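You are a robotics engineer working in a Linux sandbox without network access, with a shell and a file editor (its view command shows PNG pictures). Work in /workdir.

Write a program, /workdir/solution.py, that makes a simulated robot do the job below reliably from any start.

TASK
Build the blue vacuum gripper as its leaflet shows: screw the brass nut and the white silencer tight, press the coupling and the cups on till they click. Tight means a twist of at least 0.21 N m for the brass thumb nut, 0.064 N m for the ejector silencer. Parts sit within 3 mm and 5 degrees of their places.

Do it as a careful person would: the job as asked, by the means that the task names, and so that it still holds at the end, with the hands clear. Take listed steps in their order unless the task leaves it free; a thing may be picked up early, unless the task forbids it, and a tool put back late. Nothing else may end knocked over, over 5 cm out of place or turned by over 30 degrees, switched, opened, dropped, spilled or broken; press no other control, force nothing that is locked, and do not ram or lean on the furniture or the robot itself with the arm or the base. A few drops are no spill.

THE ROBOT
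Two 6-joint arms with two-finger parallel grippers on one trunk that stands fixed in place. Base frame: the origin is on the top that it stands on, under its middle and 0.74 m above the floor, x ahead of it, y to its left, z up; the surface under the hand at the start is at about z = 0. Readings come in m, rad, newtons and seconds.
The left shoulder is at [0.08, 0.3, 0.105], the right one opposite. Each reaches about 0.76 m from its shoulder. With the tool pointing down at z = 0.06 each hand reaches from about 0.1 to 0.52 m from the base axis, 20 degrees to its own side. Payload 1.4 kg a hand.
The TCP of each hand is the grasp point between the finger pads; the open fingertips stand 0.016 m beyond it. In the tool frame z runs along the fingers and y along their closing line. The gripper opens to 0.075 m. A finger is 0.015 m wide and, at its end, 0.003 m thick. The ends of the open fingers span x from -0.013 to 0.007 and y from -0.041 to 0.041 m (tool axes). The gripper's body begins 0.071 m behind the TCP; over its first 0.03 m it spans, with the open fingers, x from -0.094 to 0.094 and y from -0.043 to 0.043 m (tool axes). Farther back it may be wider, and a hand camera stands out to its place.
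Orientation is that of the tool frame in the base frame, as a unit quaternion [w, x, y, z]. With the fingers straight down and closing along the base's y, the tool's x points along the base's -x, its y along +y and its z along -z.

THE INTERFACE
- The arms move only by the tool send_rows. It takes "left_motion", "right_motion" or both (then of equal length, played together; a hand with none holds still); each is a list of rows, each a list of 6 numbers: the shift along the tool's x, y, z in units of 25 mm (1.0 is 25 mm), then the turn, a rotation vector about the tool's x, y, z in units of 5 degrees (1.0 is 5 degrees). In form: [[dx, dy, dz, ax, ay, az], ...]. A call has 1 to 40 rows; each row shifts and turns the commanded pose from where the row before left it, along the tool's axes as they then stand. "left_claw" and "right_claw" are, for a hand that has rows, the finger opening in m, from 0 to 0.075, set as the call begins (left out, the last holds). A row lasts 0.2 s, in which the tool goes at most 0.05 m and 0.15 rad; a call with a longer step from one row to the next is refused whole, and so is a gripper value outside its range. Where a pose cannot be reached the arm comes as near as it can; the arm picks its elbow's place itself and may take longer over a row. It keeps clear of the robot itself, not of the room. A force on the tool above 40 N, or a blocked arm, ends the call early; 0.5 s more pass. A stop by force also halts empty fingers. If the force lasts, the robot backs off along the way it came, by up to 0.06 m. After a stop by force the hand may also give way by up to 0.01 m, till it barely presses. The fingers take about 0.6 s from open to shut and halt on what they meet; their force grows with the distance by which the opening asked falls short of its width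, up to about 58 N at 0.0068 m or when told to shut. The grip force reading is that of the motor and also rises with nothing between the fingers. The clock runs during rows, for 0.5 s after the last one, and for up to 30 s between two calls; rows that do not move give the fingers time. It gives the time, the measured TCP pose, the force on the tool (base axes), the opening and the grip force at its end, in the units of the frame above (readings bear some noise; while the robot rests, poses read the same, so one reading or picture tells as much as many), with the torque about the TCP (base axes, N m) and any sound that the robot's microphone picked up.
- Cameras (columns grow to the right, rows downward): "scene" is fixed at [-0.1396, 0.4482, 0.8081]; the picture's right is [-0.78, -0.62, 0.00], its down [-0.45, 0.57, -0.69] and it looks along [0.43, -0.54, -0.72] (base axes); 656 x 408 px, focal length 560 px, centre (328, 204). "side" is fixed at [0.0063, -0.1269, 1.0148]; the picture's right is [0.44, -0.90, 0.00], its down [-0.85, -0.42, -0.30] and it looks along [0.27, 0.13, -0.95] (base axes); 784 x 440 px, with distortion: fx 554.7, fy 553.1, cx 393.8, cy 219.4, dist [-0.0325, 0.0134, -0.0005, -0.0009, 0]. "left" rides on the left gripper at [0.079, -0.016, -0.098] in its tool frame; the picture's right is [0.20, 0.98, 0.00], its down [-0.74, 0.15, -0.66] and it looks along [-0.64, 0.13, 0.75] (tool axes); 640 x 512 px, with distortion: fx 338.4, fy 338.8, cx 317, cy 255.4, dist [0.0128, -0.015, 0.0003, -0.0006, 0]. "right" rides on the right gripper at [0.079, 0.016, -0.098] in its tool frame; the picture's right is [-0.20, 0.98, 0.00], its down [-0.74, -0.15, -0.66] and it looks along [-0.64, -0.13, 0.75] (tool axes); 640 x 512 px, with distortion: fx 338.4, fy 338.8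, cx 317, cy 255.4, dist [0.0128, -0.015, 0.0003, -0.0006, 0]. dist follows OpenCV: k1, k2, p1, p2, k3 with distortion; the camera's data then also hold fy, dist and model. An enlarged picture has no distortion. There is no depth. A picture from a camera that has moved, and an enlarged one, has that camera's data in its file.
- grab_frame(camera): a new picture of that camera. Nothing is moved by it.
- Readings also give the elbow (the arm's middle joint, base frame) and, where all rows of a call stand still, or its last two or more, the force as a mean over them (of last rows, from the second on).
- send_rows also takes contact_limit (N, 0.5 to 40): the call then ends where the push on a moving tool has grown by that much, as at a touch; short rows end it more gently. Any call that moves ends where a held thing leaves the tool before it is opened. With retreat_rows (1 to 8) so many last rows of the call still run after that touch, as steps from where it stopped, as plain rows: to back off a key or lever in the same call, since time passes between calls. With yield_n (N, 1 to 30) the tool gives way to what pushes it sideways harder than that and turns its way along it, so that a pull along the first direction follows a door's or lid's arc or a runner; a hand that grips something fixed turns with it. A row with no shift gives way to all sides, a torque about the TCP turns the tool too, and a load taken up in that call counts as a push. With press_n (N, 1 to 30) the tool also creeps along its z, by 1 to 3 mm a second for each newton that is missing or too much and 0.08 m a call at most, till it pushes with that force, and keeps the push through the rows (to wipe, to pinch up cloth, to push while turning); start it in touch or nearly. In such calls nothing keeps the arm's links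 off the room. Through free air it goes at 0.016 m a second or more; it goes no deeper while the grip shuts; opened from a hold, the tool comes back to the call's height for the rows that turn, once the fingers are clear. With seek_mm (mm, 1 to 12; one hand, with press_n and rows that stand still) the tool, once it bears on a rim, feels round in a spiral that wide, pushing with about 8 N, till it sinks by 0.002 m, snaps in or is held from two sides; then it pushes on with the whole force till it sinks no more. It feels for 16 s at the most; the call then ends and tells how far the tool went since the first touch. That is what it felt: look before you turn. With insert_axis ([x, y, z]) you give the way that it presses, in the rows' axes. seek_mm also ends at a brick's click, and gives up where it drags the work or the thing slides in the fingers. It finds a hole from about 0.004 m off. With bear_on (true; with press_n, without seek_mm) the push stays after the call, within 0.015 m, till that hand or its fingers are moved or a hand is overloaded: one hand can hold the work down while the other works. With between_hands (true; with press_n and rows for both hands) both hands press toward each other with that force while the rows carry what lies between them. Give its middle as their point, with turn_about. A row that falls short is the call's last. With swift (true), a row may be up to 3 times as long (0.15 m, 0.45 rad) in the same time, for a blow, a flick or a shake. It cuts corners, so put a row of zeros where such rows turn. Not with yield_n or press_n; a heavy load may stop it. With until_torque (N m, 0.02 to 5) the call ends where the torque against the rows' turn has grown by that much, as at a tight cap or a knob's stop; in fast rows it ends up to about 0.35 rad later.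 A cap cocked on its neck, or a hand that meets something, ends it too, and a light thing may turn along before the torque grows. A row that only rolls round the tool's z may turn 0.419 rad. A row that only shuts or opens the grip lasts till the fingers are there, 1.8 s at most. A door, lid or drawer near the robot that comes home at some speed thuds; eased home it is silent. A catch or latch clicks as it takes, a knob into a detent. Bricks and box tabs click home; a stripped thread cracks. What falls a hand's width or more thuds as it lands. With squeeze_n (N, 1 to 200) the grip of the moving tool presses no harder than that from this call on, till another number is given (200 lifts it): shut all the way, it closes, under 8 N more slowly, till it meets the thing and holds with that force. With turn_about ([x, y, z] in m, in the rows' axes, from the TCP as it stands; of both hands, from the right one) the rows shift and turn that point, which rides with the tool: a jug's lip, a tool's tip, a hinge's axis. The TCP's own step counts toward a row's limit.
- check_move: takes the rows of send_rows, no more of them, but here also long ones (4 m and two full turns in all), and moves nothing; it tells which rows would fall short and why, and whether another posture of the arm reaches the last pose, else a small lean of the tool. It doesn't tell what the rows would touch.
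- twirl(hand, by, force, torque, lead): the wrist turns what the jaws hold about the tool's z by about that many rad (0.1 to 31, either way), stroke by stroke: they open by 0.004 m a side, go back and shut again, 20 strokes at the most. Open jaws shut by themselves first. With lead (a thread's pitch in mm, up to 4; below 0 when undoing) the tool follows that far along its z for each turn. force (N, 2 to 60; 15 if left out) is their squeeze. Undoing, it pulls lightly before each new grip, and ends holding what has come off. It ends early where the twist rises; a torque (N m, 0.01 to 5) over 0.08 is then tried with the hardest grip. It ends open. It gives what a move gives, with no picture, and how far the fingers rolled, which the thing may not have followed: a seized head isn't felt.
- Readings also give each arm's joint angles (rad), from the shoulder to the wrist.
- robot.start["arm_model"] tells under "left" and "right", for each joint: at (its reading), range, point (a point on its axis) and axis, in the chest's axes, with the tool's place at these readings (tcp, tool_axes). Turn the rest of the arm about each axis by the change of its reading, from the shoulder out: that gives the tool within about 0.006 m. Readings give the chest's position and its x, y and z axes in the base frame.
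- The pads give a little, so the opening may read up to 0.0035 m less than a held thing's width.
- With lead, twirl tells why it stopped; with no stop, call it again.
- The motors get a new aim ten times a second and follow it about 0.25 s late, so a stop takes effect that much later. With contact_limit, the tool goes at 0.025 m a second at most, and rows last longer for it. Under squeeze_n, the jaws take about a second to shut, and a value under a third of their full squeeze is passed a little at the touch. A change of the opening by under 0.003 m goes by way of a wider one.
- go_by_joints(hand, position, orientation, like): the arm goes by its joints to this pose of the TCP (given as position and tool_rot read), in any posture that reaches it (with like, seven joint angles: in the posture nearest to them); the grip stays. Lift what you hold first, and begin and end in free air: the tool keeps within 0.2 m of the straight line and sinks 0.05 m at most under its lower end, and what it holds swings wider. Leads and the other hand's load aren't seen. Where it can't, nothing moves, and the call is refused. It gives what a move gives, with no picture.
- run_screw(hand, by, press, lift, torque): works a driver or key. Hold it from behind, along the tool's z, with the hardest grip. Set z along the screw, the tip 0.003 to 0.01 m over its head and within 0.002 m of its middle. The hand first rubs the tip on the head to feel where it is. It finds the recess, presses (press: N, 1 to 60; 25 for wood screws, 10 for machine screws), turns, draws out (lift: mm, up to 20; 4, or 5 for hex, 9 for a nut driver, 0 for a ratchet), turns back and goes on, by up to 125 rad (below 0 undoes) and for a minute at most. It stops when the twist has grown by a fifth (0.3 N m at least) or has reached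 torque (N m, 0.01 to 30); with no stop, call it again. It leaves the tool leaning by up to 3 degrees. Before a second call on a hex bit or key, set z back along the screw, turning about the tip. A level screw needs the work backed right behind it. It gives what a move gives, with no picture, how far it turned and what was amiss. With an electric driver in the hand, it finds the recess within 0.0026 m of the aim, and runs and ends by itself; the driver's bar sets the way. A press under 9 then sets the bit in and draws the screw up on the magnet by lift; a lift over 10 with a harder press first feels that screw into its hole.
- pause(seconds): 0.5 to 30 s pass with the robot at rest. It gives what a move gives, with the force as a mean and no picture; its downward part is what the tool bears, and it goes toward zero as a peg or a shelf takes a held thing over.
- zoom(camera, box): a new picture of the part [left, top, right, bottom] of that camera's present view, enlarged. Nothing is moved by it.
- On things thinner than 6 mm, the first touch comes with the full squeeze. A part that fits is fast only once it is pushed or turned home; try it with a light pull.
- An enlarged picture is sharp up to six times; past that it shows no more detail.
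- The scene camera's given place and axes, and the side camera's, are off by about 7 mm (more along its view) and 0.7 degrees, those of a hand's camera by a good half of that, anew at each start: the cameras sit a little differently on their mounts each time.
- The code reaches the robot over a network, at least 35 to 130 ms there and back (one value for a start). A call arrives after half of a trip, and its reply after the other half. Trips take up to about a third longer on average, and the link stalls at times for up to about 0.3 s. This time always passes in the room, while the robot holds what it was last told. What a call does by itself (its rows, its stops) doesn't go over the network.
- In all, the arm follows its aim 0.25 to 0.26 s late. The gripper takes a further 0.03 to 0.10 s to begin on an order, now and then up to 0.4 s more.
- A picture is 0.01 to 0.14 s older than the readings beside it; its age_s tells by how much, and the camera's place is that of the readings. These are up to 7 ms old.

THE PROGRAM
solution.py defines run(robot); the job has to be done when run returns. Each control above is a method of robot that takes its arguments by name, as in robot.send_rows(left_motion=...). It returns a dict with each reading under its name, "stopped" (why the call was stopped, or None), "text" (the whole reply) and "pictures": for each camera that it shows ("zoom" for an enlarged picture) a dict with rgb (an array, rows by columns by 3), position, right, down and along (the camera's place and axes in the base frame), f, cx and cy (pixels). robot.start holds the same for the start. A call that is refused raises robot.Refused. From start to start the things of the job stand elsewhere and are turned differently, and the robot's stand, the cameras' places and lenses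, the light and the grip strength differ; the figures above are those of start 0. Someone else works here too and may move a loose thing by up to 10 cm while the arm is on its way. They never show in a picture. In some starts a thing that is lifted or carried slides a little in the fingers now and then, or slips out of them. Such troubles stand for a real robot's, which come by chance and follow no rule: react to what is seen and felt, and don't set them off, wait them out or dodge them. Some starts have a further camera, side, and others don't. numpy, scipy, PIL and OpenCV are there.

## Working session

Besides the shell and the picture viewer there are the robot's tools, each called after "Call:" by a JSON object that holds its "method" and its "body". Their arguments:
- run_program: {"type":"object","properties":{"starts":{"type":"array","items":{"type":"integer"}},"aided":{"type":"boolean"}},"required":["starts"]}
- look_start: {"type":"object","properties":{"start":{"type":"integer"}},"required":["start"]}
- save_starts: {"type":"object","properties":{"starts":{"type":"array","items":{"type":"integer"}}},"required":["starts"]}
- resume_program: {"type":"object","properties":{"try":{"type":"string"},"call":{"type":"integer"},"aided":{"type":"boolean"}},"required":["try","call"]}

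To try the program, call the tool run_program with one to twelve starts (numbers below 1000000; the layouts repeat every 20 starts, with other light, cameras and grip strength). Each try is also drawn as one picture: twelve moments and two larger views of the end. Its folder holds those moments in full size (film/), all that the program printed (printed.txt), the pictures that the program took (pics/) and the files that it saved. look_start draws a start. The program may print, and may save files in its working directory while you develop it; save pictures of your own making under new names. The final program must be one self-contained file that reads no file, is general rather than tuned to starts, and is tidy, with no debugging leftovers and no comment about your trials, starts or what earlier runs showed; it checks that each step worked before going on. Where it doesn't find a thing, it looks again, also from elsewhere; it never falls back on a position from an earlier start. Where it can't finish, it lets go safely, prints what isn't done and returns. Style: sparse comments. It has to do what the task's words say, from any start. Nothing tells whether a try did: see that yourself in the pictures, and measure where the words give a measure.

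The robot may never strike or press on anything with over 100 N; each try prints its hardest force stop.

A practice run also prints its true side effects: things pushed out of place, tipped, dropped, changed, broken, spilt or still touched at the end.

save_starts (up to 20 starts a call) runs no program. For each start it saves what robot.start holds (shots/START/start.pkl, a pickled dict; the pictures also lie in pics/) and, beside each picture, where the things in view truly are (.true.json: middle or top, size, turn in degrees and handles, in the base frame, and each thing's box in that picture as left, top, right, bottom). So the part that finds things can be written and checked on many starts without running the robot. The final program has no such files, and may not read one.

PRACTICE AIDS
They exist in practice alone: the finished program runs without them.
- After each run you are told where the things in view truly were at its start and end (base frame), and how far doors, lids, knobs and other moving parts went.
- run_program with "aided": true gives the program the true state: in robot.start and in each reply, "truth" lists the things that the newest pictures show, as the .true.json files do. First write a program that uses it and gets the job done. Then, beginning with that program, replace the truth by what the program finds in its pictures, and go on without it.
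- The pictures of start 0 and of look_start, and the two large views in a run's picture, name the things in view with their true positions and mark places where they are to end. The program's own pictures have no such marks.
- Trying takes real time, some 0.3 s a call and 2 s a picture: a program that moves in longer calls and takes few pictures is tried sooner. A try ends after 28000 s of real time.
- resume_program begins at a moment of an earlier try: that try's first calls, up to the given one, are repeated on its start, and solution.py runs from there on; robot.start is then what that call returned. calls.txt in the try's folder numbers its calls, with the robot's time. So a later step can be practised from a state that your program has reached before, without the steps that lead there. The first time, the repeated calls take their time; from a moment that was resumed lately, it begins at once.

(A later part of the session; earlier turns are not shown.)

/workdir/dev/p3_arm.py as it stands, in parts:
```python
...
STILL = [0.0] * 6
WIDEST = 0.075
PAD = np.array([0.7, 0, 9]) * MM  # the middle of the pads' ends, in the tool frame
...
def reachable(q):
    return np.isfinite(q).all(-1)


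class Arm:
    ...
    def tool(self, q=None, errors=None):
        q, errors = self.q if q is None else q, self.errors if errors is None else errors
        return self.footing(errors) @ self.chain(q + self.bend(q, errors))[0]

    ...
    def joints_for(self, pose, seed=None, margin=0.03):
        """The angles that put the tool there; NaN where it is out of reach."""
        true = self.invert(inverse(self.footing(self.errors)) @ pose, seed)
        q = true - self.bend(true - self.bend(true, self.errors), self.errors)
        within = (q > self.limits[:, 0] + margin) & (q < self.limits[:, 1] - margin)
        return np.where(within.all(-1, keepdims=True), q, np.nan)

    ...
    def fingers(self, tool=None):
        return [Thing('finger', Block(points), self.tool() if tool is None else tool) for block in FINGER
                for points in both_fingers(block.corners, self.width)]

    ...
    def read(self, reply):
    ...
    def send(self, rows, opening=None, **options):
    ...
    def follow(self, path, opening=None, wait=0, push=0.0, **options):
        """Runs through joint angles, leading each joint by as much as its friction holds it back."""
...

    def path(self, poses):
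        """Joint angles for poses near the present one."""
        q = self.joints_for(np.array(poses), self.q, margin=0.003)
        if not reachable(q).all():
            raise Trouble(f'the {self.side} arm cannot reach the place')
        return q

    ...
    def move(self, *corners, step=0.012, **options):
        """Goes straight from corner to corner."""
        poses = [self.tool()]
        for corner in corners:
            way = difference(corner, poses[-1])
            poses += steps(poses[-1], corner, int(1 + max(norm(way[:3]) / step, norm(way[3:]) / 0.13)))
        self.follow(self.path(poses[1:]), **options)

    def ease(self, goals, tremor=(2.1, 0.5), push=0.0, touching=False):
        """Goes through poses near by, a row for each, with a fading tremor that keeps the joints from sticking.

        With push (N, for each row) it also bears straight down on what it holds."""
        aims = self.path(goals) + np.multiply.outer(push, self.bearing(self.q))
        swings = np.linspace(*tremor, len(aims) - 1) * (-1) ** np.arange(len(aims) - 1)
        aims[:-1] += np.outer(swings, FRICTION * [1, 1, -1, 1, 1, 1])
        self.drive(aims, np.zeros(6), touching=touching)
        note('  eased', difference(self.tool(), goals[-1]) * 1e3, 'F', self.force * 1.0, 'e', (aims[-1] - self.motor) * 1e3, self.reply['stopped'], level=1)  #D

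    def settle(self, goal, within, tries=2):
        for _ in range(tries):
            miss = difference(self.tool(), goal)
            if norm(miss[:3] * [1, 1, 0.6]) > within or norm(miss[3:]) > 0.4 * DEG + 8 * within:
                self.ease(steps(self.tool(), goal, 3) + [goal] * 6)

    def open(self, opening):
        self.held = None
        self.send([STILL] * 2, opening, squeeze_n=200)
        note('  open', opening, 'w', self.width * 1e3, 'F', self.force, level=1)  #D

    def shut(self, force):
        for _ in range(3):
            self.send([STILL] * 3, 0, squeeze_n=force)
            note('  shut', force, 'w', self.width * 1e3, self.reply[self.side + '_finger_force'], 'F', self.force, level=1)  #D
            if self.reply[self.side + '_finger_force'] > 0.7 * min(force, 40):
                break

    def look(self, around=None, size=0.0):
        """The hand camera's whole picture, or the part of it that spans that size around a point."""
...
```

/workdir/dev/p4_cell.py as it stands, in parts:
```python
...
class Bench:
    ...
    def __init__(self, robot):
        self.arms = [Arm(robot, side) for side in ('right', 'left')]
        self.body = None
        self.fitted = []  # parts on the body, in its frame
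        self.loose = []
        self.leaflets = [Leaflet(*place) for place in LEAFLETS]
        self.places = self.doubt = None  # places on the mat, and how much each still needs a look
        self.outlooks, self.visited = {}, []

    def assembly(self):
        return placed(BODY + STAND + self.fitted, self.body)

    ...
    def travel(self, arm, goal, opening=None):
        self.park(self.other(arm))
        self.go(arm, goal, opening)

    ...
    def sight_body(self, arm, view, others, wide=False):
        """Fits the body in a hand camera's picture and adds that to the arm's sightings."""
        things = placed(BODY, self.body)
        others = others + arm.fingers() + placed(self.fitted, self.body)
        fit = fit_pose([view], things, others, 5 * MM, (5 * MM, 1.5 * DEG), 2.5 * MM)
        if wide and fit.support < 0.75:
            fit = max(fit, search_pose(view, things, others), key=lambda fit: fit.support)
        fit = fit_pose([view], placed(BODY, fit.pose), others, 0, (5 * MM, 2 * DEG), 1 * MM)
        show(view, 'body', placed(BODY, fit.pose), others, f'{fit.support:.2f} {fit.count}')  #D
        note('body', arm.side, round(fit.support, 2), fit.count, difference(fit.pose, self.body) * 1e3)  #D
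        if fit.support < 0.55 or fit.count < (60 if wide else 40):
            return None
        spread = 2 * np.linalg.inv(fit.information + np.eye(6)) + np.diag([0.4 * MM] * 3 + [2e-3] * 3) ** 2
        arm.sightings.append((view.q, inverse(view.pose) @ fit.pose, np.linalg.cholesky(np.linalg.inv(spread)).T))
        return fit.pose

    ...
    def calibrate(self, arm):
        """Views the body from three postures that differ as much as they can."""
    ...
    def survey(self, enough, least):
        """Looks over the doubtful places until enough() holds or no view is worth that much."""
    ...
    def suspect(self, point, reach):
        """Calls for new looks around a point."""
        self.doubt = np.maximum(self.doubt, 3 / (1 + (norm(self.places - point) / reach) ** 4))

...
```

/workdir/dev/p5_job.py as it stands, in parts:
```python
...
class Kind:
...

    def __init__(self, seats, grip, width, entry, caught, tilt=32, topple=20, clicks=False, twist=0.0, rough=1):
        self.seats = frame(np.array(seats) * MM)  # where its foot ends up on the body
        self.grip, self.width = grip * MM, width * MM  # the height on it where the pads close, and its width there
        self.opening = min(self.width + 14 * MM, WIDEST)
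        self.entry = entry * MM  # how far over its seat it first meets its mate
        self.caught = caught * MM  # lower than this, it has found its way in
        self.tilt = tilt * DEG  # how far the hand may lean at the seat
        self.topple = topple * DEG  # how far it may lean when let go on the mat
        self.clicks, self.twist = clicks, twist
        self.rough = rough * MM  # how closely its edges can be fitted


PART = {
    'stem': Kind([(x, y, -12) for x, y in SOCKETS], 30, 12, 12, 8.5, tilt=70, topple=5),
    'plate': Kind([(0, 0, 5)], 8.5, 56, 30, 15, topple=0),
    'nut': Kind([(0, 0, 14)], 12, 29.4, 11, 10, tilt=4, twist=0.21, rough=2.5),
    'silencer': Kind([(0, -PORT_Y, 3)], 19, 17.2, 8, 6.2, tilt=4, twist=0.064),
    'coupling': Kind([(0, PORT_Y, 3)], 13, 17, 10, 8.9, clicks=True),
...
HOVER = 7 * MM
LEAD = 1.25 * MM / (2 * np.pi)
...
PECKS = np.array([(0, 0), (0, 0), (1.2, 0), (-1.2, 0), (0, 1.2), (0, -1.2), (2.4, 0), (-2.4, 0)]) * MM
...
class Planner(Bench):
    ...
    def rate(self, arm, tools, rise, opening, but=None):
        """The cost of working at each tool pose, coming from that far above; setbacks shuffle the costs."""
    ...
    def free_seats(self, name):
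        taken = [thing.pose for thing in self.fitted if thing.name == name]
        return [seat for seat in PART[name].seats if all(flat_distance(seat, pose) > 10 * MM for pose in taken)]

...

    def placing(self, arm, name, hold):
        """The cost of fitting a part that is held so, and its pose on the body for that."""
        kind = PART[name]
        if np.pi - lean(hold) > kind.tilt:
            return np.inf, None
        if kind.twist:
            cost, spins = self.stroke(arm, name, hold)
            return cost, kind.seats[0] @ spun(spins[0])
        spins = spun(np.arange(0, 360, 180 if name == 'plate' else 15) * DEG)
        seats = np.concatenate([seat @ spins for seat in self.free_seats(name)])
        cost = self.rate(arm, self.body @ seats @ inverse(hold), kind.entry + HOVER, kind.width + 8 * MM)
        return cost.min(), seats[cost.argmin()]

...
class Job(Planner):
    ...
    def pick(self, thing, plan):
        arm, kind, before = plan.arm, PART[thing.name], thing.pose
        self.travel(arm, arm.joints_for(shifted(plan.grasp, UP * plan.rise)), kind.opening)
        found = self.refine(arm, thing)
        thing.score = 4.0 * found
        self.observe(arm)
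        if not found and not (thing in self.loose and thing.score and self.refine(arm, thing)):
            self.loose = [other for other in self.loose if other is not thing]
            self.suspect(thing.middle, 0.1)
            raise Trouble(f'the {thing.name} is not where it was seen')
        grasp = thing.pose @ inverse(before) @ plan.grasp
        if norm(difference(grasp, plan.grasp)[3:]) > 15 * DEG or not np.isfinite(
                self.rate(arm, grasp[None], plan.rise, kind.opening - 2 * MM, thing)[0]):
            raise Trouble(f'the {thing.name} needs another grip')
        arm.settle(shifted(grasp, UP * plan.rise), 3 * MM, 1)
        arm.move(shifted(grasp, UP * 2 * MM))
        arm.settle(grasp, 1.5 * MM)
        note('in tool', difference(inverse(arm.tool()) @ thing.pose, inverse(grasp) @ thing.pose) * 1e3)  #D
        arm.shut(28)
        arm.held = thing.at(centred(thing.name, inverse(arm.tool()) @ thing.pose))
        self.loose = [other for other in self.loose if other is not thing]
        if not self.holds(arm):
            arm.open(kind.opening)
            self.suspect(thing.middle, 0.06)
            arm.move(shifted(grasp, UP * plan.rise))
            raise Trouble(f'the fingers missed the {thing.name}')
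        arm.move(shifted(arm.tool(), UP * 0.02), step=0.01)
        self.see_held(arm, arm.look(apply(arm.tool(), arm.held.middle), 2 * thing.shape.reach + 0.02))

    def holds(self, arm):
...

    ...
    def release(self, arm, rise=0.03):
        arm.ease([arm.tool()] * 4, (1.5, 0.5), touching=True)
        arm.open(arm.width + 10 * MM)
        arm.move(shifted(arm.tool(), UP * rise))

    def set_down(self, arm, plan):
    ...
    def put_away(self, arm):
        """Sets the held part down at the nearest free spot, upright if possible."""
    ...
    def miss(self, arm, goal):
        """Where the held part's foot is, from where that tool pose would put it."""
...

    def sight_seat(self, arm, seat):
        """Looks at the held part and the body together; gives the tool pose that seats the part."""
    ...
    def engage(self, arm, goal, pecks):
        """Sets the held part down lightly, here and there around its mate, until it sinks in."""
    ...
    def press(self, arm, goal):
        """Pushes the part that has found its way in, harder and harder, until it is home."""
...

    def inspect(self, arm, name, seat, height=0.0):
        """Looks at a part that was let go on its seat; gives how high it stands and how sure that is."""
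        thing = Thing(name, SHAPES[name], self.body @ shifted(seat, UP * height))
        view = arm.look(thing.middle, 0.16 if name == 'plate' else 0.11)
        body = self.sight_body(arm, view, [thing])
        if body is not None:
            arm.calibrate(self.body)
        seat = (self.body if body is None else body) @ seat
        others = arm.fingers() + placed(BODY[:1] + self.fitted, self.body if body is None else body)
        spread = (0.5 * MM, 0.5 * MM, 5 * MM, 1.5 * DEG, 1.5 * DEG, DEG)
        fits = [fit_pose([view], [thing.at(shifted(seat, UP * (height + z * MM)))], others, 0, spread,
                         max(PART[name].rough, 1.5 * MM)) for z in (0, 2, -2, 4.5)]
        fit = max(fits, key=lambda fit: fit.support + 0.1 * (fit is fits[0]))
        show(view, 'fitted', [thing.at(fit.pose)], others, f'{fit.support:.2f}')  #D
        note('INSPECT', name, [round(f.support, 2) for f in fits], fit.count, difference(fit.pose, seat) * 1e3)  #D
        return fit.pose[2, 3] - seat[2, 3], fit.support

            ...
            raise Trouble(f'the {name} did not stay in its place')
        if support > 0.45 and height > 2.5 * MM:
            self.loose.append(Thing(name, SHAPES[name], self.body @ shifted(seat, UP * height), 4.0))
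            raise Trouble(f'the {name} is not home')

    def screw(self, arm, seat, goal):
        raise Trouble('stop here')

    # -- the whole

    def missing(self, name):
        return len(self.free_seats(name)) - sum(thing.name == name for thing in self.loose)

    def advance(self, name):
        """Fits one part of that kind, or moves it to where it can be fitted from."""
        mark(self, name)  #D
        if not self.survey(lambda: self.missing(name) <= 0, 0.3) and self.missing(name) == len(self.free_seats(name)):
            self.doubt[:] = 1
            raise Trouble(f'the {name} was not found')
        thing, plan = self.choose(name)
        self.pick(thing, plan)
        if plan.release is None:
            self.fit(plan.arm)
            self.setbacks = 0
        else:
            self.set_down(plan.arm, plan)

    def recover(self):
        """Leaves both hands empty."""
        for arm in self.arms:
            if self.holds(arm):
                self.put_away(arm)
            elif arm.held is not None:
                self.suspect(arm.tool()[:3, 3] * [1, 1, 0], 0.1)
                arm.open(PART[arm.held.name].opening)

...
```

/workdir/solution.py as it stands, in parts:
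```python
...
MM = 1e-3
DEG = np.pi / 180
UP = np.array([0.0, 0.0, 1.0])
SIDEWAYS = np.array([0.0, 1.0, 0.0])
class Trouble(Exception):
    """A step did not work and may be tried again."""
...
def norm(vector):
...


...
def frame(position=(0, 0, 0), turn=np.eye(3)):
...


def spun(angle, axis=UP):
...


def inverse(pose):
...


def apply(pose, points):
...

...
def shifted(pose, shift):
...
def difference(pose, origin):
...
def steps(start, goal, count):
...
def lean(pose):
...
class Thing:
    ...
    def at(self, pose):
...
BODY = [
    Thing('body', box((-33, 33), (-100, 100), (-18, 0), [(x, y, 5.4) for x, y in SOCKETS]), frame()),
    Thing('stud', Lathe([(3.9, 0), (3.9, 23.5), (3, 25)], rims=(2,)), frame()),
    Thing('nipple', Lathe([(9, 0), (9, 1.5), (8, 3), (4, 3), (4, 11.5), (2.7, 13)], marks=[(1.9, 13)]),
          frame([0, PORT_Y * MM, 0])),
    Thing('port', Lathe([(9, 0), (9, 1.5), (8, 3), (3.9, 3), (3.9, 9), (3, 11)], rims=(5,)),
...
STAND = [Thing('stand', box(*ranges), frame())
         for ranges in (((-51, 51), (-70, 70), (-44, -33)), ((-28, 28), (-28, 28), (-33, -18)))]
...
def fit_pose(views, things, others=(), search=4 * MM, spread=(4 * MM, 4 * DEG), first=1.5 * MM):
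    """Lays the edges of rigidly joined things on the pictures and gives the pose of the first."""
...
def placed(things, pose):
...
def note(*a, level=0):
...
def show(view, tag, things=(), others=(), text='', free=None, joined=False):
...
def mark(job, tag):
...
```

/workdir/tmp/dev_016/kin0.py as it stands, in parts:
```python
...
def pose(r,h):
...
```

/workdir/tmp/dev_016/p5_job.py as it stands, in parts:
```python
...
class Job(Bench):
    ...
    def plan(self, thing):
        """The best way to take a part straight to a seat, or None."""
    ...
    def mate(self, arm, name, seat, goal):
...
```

View /tmp/v.png

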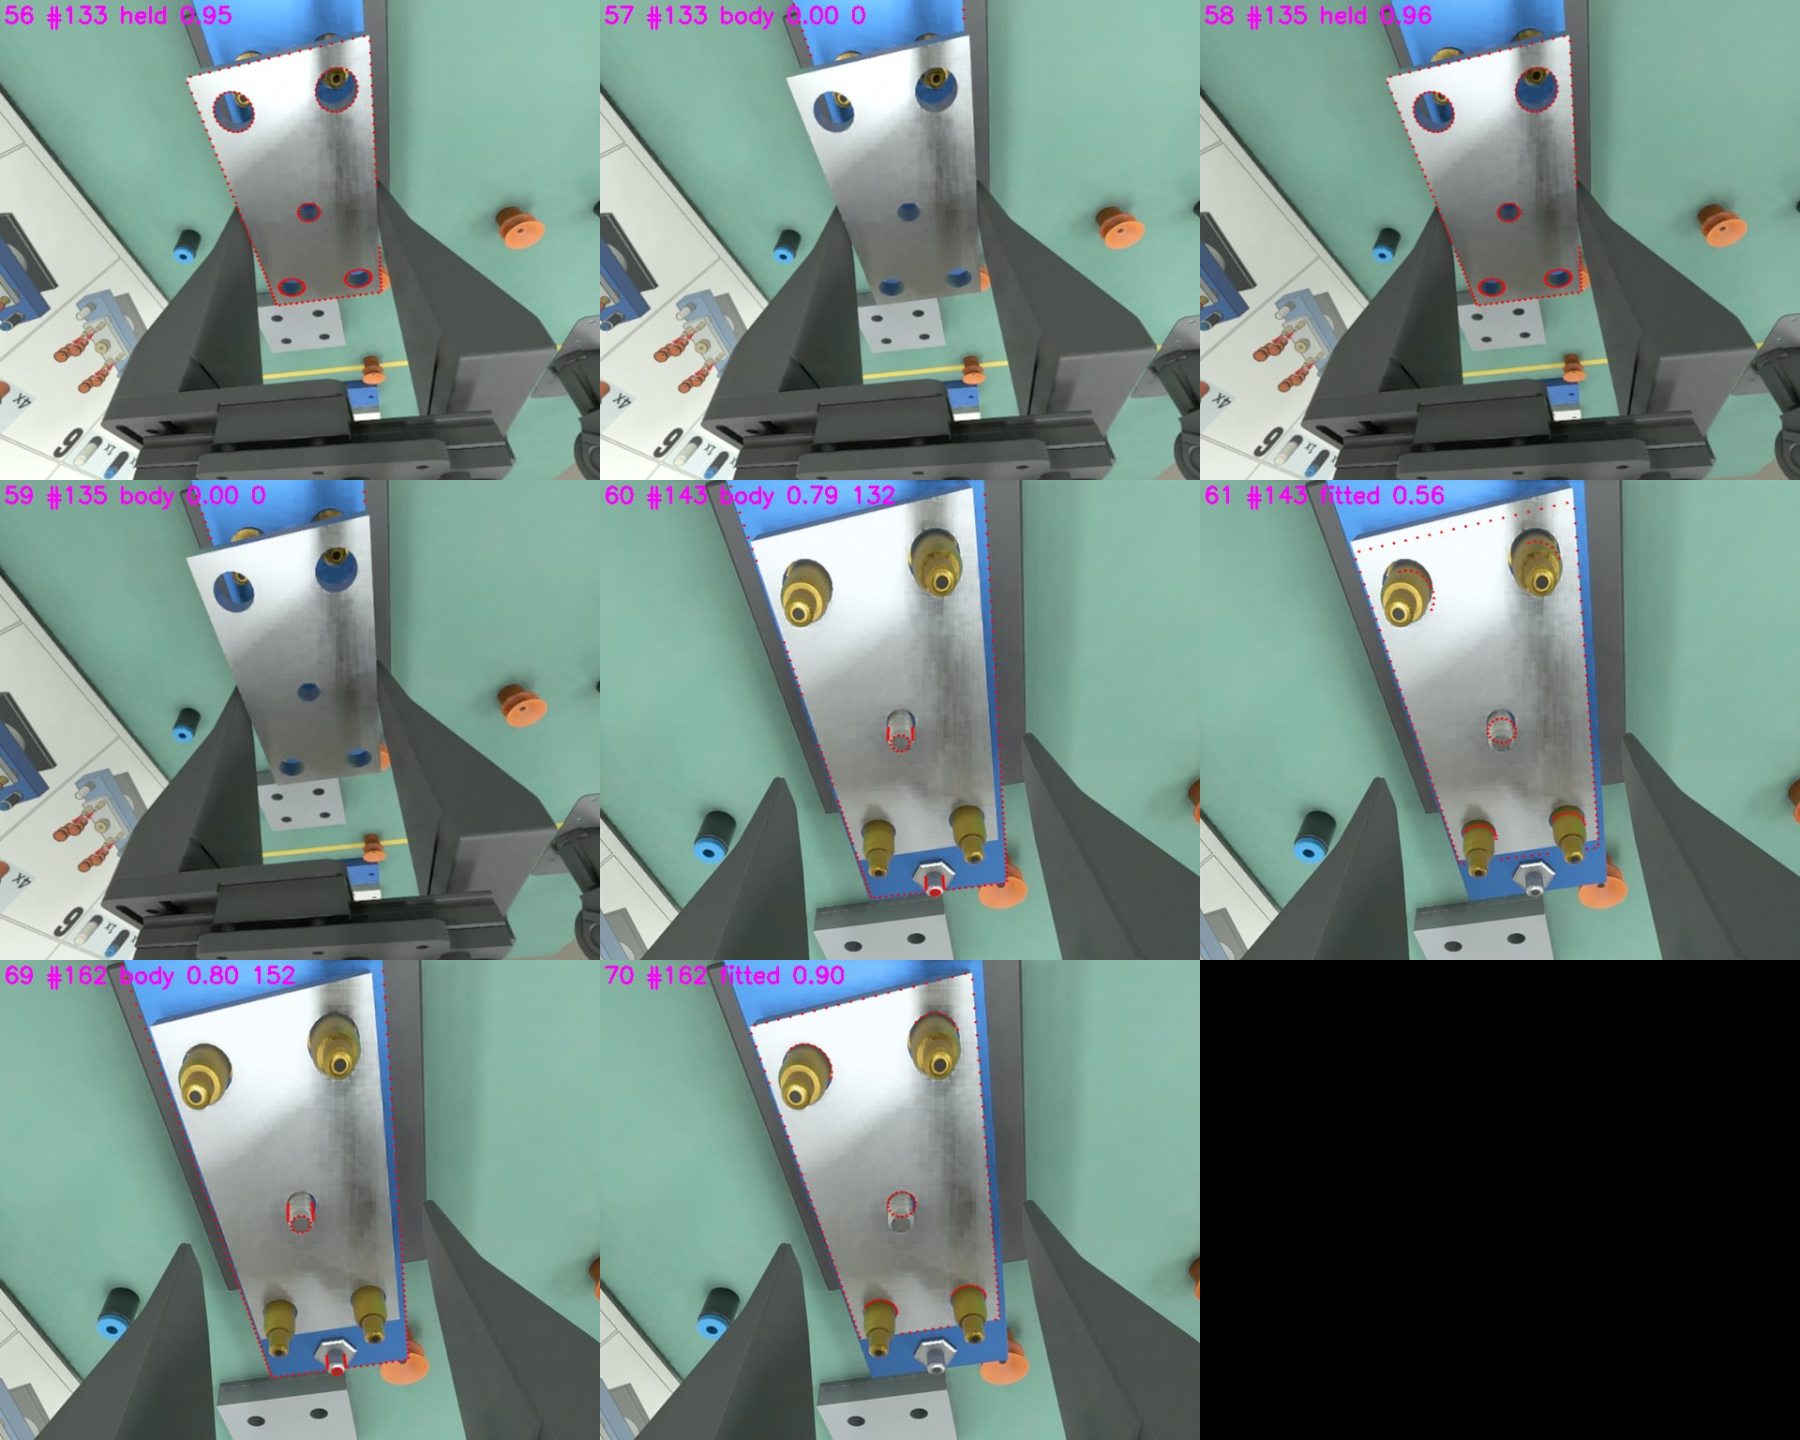

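```bash
cd /workdir && cp -r dev tmp/dev_017 && python - <<'EOF'
import re
p='dev/p3_arm.py'; s=open(p).read()
s=s.replace('''    def ease(self, goals, tremor''','''    def lift(self, rise, **options):
        """Goes straight up, or as far of the way as the arm reaches."""
        q = self.joints_for(shifted(self.tool(), np.outer([1, 2, 3], UP) * rise / 3), self.q, margin=0.003)
        if reachable(q[0]):
            self.follow(q[reachable(q)], **options)

    def ease(self, goals, tremor''')
s=s.replace('''    def path(self, poses):
        """Joint angles for poses near the present one."""
        q = self.joints_for(np.array(poses), self.q, margin=0.003)
''','''    def path(self, poses, near=True):
        q = self.joints_for(np.array(poses), self.q if near else None, margin=0.003)
''')
open(p,'w').write(s)

p='dev/p4_cell.py'; s=open(p).read()
s=s.replace('''        self.fitted = []  # parts on the body, in its frame
''','''        self.fitted = []  # parts on the body, in its frame
        self.started = None  # a part that is on its mate, but not yet known to be home
''')
s=s.replace('''        return placed(BODY + STAND + self.fitted, self.body)''','''        return placed(BODY + STAND + self.fitted + ([self.started] if self.started else []), self.body)''')
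s=s.replace('''        if fit.support < 0.55 or fit.count < (60 if wide else 40):
            return None
''','''        if fit.support < 0.55 or fit.count < (60 if wide else 40) or not wide and lean(fit.pose) > 1.4 * DEG:
            return None
''')
open(p,'w').write(s)

p='dev/p5_job.py'; s=open(p).read()
s=s.replace('''clicks=False, twist=0.0, rough=1):''','''clicks=False, twist=0.0, rough=1):''')
s=s.replace('''        self.rough = rough * MM  # how closely its edges can be fitted
''','''        self.rough = rough * MM  # how closely its edges can be fitted
        self.hold = frame(PAD) @ spun(np.pi, SIDEWAYS) @ frame(-UP * self.grip)  # in an upright hand
''')
s=s.replace('''    def placing(self, arm, name, hold):''','''    def placing(self, arm, name, hold, seats=None):''')
s=s.replace('''for seat in self.free_seats(name)])
        cost''','''for seat in seats or self.free_seats(name)])
        cost''')
s=s.replace('''            arm.move(shifted(grasp, UP * plan.rise))
            raise Trouble(f'the fingers missed the {thing.name}')
        arm.move(shifted(arm.tool(), UP * 0.02), step=0.01)
''','''            arm.lift(plan.rise)
            raise Trouble(f'the fingers missed the {thing.name}')
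        arm.lift(0.02)
''')
s=s.replace('''        arm.move(shifted(arm.tool(), UP * rise))
''','''        arm.lift(rise)
''')
a=s.index('    def inspect(self'); b=s.index('    # -- the whole')
s=s[:a]+'''    def seat_of(self, thing):
        return frame([*thing.pose[:2, 3], PART[thing.name].seats[0, 2, 3]], thing.pose[:3, :3])

    def height(self):
        return self.started.pose[2, 3] - self.seat_of(self.started)[2, 3]

    def set_height(self, height):
        self.started.pose = shifted(self.seat_of(self.started), UP * max(height, 0))

    def inspect(self, arm):
        """Looks how high the started part stands over its seat; gives how sure that is."""
        thing, kind = self.started, PART[self.started.name]
        view = arm.look(apply(self.body, thing.middle), 0.16 if thing.name == 'plate' else 0.11)
        seen = self.sight_body(arm, view, placed([thing], self.body))
        if seen is not None:
            arm.calibrate(self.body)
        spread, fits = (0.6 * MM, 0.6 * MM, 5 * MM, 1.5 * DEG, 1.5 * DEG, DEG), []
        for body in (self.body,) if seen is None else (seen, self.body):
            others = arm.fingers() + placed(BODY[:1] + self.fitted, body)
            for rise in np.array([0, 2, -2, 4.5]) * MM:
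                guess = thing.at(body @ shifted(thing.pose, UP * rise))
                fit = fit_pose([view], [guess], others, 0, spread, max(kind.rough, 1.5 * MM))
                fits.append((fit.support + 0.1 * (rise == 0), fit, (inverse(body @ self.seat_of(thing)) @ fit.pose)[2, 3]))
            if fits[0][1].support > 0.65:
                break
        _, fit, height = max(fits, key=lambda result: result[0])
        show(view, 'fitted', [thing.at(fit.pose)], others, f'{fit.support:.2f}')  #D
        note('INSPECT', thing.name, np.array([f[1].support for f in fits]), fit.count, 'height', height * 1e3, 'was', self.height() * 1e3)  #D
        if fit.support > 0.45:
            self.set_height(height)
        return fit.support

    def verify(self, arm):
        """Makes sure that the started part is still on its mate."""
        thing, support = self.started, self.inspect(arm)
        if support < 0.45:
            arm.lift(0.012, opening=WIDEST, wait=2)
            support = max(support, self.inspect(arm))
        if support < 0.3:
            self.started = None
            self.suspect(self.body[:3, 3], 0.15)
            raise Trouble(f'the {thing.name} did not stay in its place')
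        if self.height() > PART[thing.name].caught + 1.5 * MM:
            self.started = None
            self.loose += placed([thing], self.body)
            raise Trouble(f'the {thing.name} has not gone in')

    def accept(self):
        if self.height() > 2.5 * MM:
            raise Trouble(f'the {self.started.name} is not home')
        self.set_height(0)
        self.fitted.append(self.started)
        self.started, self.setbacks = None, 0

    def fit(self, arm):
        name, kind = arm.held.name, PART[arm.held.name]
        cost, seat = self.placing(arm, name, arm.held.pose)
        if not np.isfinite(cost):
            raise Trouble(f'the {name} cannot be fitted as it is held')
        over = shifted(self.body @ seat @ inverse(arm.held.pose), UP * (kind.entry + HOVER))
        self.travel(arm, arm.joints_for(over))
        goal, arm.heard = self.sight_seat(arm, seat), ''
        for pecks in (PECKS[:4], PECKS, PECKS[::-1]):
            over = shifted(goal, UP * (kind.entry + 4 * MM))
            arm.ease(steps(arm.tool(), over, 4) + [over] * 5)
            goal = self.sight_seat(arm, seat)
            if self.engage(arm, goal, pecks) and (kind.twist or self.press(arm, goal)):
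                self.started = arm.held.at(shifted(seat, UP * max(self.miss(arm, goal)[2], 0)))
                return self.finish(arm)
        arm.lift(kind.entry + HOVER)
        raise Trouble(f'the {name} would not go into its place')

    def finish(self, arm):
        if PART[self.started.name].twist:
            self.screw(arm)
        self.release(arm)
        self.verify(arm)
        self.accept()

    def resume(self):
        """Takes hold of the started part anew and brings it home."""
        thing, kind = self.started, PART[self.started.name]
        options = [(*self.placing(arm, thing.name, kind.hold, [self.seat_of(thing)]), arm) for arm in self.arms]
        cost, seat, arm = min(options, key=lambda option: option[0])
        if not np.isfinite(cost):
            raise Trouble(f'no hand can get at the {thing.name}')
        thing.pose, goal = shifted(seat, UP * self.height()), self.body @ seat @ inverse(kind.hold)
        self.travel(arm, arm.joints_for(shifted(goal, UP * (kind.entry + HOVER))), kind.opening)
        self.verify(arm)
        arm.move(shifted(goal, UP * self.height()), opening=kind.opening)
        arm.settle(shifted(goal, UP * self.height()), 1.5 * MM)
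        arm.held = thing.at(kind.hold)
        if not kind.twist:
            arm.shut(28)
            if not self.holds(arm) or not self.press(arm, goal):
                raise Trouble(f'the {thing.name} would not go home')
        self.finish(arm)

    # -- screwing

    def turn(self, arm, hold, spins, heights, **options):
        """Turns the hand about the started part; gives the twist that the wrist's motor bears at the end."""
        seats = self.seat_of(self.started) @ frame(np.outer(heights + 0 * spins, UP)) @ spun(spins)
        arm.follow(arm.path(self.body @ seats[1:] @ inverse(hold), near=False), wait=1, **options)
        return arm.moment[2]

    def screw(self, arm):
        """Screws the started part down in strokes, with a grip that slips a little over the twist it needs."""
        name, kind, hold = self.started.name, PART[self.started.name], arm.held.pose
        spins = -np.arange(25) * 8 * DEG
        tools = self.body @ self.seat_of(self.started) @ spun(spins) @ inverse(hold)
        free = np.isfinite(self.rate(arm, tools, kind.entry, kind.opening))
        spins = spins[:max(np.argmin(np.r_[free, False]) - 1, 0) // 2 * 2 + 1]
        if len(spins) < 7:
            raise Trouble(f'there is no room to turn the {name}')
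        note('span', spins[-1] / DEG, 'height', self.height() * 1e3)  #D
        squeeze, start, idle, seated = kind.twist / kind.width * 3, self.height(), [], 0
        for stroke in range(int(1.5 * kind.entry / LEAD / -spins[-1])):
            arm.shut(squeeze)
            if not self.holds(arm):
                raise Trouble(f'the fingers missed the {name}')
            heights = np.maximum(self.height() + spins * LEAD, 0)
            try:
                twist = self.turn(arm, hold, spins, heights, push=2.0 * (heights[0] > start - 1.5 * MM), touching=True)
            except Trouble as trouble:
                note('SLIP', trouble)  #D
                if 'left the tool' not in str(trouble):
                    raise
                twist = np.nan
            note('stroke', stroke, 'squeeze', squeeze, 'h', heights[-1] * 1e3, 'twist', twist, 'M', arm.moment * 1e3, 'F', arm.force * 10, 'e', (arm.aim - arm.motor) * 1e3, 'w', arm.width * 1e3, arm.reply[arm.side + '_finger_force'], arm.heard)  #D
            self.set_height(heights[-1])
            if heights[-1] < 1.5 * MM and twist > 0.08 + kind.twist * 0.8:
                return
            if heights[0] < 1 * MM:
                seated += 1
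                if seated > 3:
                    return
            arm.open(kind.opening)
            hold = kind.hold
            here = np.argmin(norm(difference(tools[:len(spins)], arm.tool())[:, 3:]))
            idle.append(self.turn(arm, hold, np.r_[spins[here], spins[:here][::2][::-1], 0], self.height(), swift=True))
            note('back', idle[-1])  #D
            if stroke % 2 == 0 or self.height() < 1 * MM:
                self.inspect(arm)
            arm.held = self.started.at(hold)
        raise Trouble(f'the {name} would not screw down')

'''+s[b:]
s=s.replace('''        mark(self, name)  #D
        if not self.survey(lambda: self.missing(name) <= 0, 0.3) and self.missing(name) == len(self.free_seats(name)):
            self.doubt[:] = 1
''','''        mark(self, name)  #D
        if self.started:
            return self.resume()
        if not self.survey(lambda: self.missing(name) <= 0, 0.3) and self.missing(name) == len(self.free_seats(name)):
            self.doubt[:], self.setbacks = 1, self.setbacks + 1
''')
s=s.replace('''            self.fit(plan.arm)
            self.setbacks = 0
''','''            self.fit(plan.arm)
''')
s=s.replace('''            if self.holds(arm):
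                self.put_away(arm)
            elif''','''            if self.started and arm.held:
                self.release(arm)
            elif self.holds(arm):
                self.put_away(arm)
            elif''')
s=s.replace('''        arm.open(arm.width + 10 * MM)
''','''        arm.open(max(arm.width, PART[arm.held.name].width) + 10 * MM)
''')
open(p,'w').write(s)
open('dev/x1.py','w').write('''

_screw = Job.screw
def screw(self, arm):
    _screw(self, arm)
    kind = PART[self.started.name]; hold = kind.hold
    spins = -np.arange(25) * 8 * DEG
    here = np.argmin(norm(difference(self.body @ self.seat_of(self.started) @ spun(spins) @ inverse(hold), arm.tool())[:, 3:]))
    short = spins[max(here - 4, 0):][:5]
    def report(tag):
        note(tag, 'M', arm.moment * 1e3, 'F', arm.force * 10, 'e', (arm.aim - arm.motor) * 1e3, 'w', arm.width * 1e3, arm.reply[arm.side + '_finger_force'], arm.heard)
    for squeeze in (6, 10, 15, 22, 30, 42, 58, 58):
        try:
            arm.open(kind.opening)
            self.turn(arm, hold, short[::-1], 0); report('back')
            self.turn(arm, hold, short, 0); report('free')
            self.turn(arm, hold, short[::-1], 0)
            arm.shut(squeeze)
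            report(f'shut {squeeze}')
            self.turn(arm, hold, short, 0, touching=True)
            report(f'RAMP {squeeze}')
            arm.send([STILL] * 3)
            report(f'rest {squeeze}')
        except Trouble as t: note('RAMP trouble', t)
        if 'crack' in arm.heard: break
    arm.held = self.started.at(hold)
Job.screw = screw
''')
EOF
python dev/build.py x1; grep -n "def screw" -A3 solution.py | head
```

```text
1980 lines 99721
1778:    def screw(self, arm):
1779-        """Screws the started part down in strokes, with a grip that slips a little over the twist it needs."""
1780-        name, kind, hold = self.started.name, PART[self.started.name], arm.held.pose
1781-        spins = -np.arange(25) * 8 * DEG
--
1891:def screw(self, arm):
1892-    _screw(self, arm)
1893-    kind = PART[self.started.name]; hold = kind.hold
1894-    spins = -np.arange(25) * 8 * DEG
```

Call:
{"method": "run_program", "body": {"starts": [4,3]}}

```text
start 4: the program ran to its end; ended at 1148 s after 520 calls; force stops 0; side effects: none; picture: runs/018_start4/film.png
truly, at the start (base frame, m): cup stem middle [0.463, 0.123, 0.024], turned 160.0 degrees; cup stem middle [0.27, 0.088, 0.024], turned 68.0 degrees; cup stem middle [0.18, -0.216, 0.024], turned -136.0 degrees; cup stem middle [0.48, -0.063, 0.024], turned -135.0 degrees; clamp plate middle [0.332, -0.426, 0.005], turned -45.0 degrees; brass thumb nut middle [0.16, -0.133, 0.008], turned 108.0 degrees; ejector silencer middle [0.312, -0.022, 0.015], turned 55.0 degrees; hose coupling middle [0.441, -0.038, 0.012], turned 92.0 degrees; suction cup middle [0.222, -0.154, 0.012], turned -169.0 degrees; suction cup middle [0.437, -0.305, 0.012], turned -57.0 degrees; suction cup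 middle [0.454, -0.21, 0.012], turned -137.0 degrees; suction cup middle [0.186, -0.025, 0.012], turned -95.0 degrees; valve plate middle [0.36, 0.308, 0.005], turned -90.0 degrees; inlet filter middle [0.465, 0.23, 0.02], turned -90.0 degrees; pump diaphragm middle [0.468, 0.305, 0.007], turned -90.0 degrees; blue pump head middle [0.36, 0.22, 0.013], turned -90.0 degrees
truly, at the end (base frame, m): cup stem middle [0.323, -0.2, 0.055], turned 116.0 degrees; cup stem middle [0.323, -0.11, 0.055], turned -22.0 degrees; cup stem middle [0.357, -0.2, 0.055], turned -121.0 degrees; cup stem middle [0.357, -0.11, 0.055], turned 106.0 degrees; clamp plate middle [0.339, -0.156, 0.053], turned 90.0 degrees; brass thumb nut middle [0.34, -0.155, 0.065], turned 108.0 degrees; ejector silencer middle [0.34, -0.241, 0.062], turned 29.0 degrees; hose coupling middle [0.34, -0.069, 0.059], turned -163.0 degrees; suction cup middle [0.323, -0.2, 0.083], turned 176.0 degrees; suction cup middle [0.323, -0.11, 0.083], turned -86.0 degrees; suction cup middle [0.357, -0.2, 0.083], turned 163.0 degrees; suction cup middle [0.357, -0.11, 0.083], turned 176.0 degrees; link pipe middle [0.235, 0.475, 0.013], turned -90.0 degrees; black thumb nut middle [0.235, 0.365, 0.008], turned -90.0 degrees; green lens middle [0.17, -0.555, 0.028], turned -90.0 degrees; black thumb nut middle [0.235, 0.308, 0.008], turned -90.0 degrees
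The gripper is built.

start 3: the program ran to its end; ended at 443 s after 145 calls; force stops 0; side effects: none; picture: runs/018_start3/film.png
truly, at the start (base frame, m): cup stem middle [0.13, -0.19, 0.024], turned -62.0 degrees; cup stem middle [0.032, -0.147, 0.008], turned 58.0 degrees; cup stem middle [0.432, 0.094, 0.024], turned -82.0 degrees; cup stem middle [0.103, 0.02, 0.024], turned 150.0 degrees; clamp plate middle [0.209, -0.394, 0.005], turned -8.0 degrees; brass thumb nut middle [0.244, 0.125, 0.008], turned 97.0 degrees; ejector silencer middle [0.386, 0.038, 0.015], turned 167.0 degrees; hose coupling middle [0.136, -0.104, 0.012], turned -157.0 degrees; suction cup middle [0.345, 0.149, 0.012], turned -79.0 degrees; suction cup middle [0.17, 0.066, 0.012], turned 150.0 degrees; suction cup middle [0.199, -0.315, 0.012], turned -143.0 degrees; suction cup middle [0.274, -0.321, 0.012], turned 39.0 degrees; pump diaphragm middle [0.368, 0.305, 0.007], turned -90.0 degrees; inlet filter middle [0.365, 0.23, 0.02], turned -90.0 degrees; vacuum gripper leaflet middle [0.491, -0.216, 0.133], turned -89.0 degrees; valve plate middle [0.26, 0.308, 0.005], turned -90.0 degrees
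truly, at the end (base frame, m): cup stem middle [0.257, -0.2, 0.056], turned -47.0 degrees; cup stem middle [0.032, -0.147, 0.008], turned 58.0 degrees; cup stem middle [0.223, -0.11, 0.056], turned -156.0 degrees; cup stem middle [0.257, -0.11, 0.056], turned 106.0 degrees; clamp plate middle [0.209, -0.394, 0.005], turned -8.0 degrees; brass thumb nut middle [0.244, 0.125, 0.008], turned 97.0 degrees; ejector silencer middle [0.386, 0.038, 0.015], turned 167.0 degrees; hose coupling middle [0.136, -0.104, 0.012], turned -157.0 degrees; suction cup middle [0.345, 0.149, 0.012], turned -79.0 degrees; suction cup middle [0.17, 0.066, 0.012], turned 150.0 degrees; suction cup middle [0.199, -0.315, 0.012], turned -143.0 degrees; suction cup middle [0.274, -0.321, 0.012], turned 39.0 degrees; pump drive middle [0.24, 0.475, 0.05], turned -90.0 degrees; link pipe middle [0.135, 0.475, 0.013], turned -90.0 degrees; black thumb nut middle [0.135, 0.365, 0.008], turned -90.0 degrees; green lens middle [0.07, -0.555, 0.028], turned -90.0 degrees
Stopped: no hand can take the stem.
Not fitted: 1 x stem, 1 x plate, 1 x nut, 1 x silencer, 1 x coupling, 4 x cup.
```

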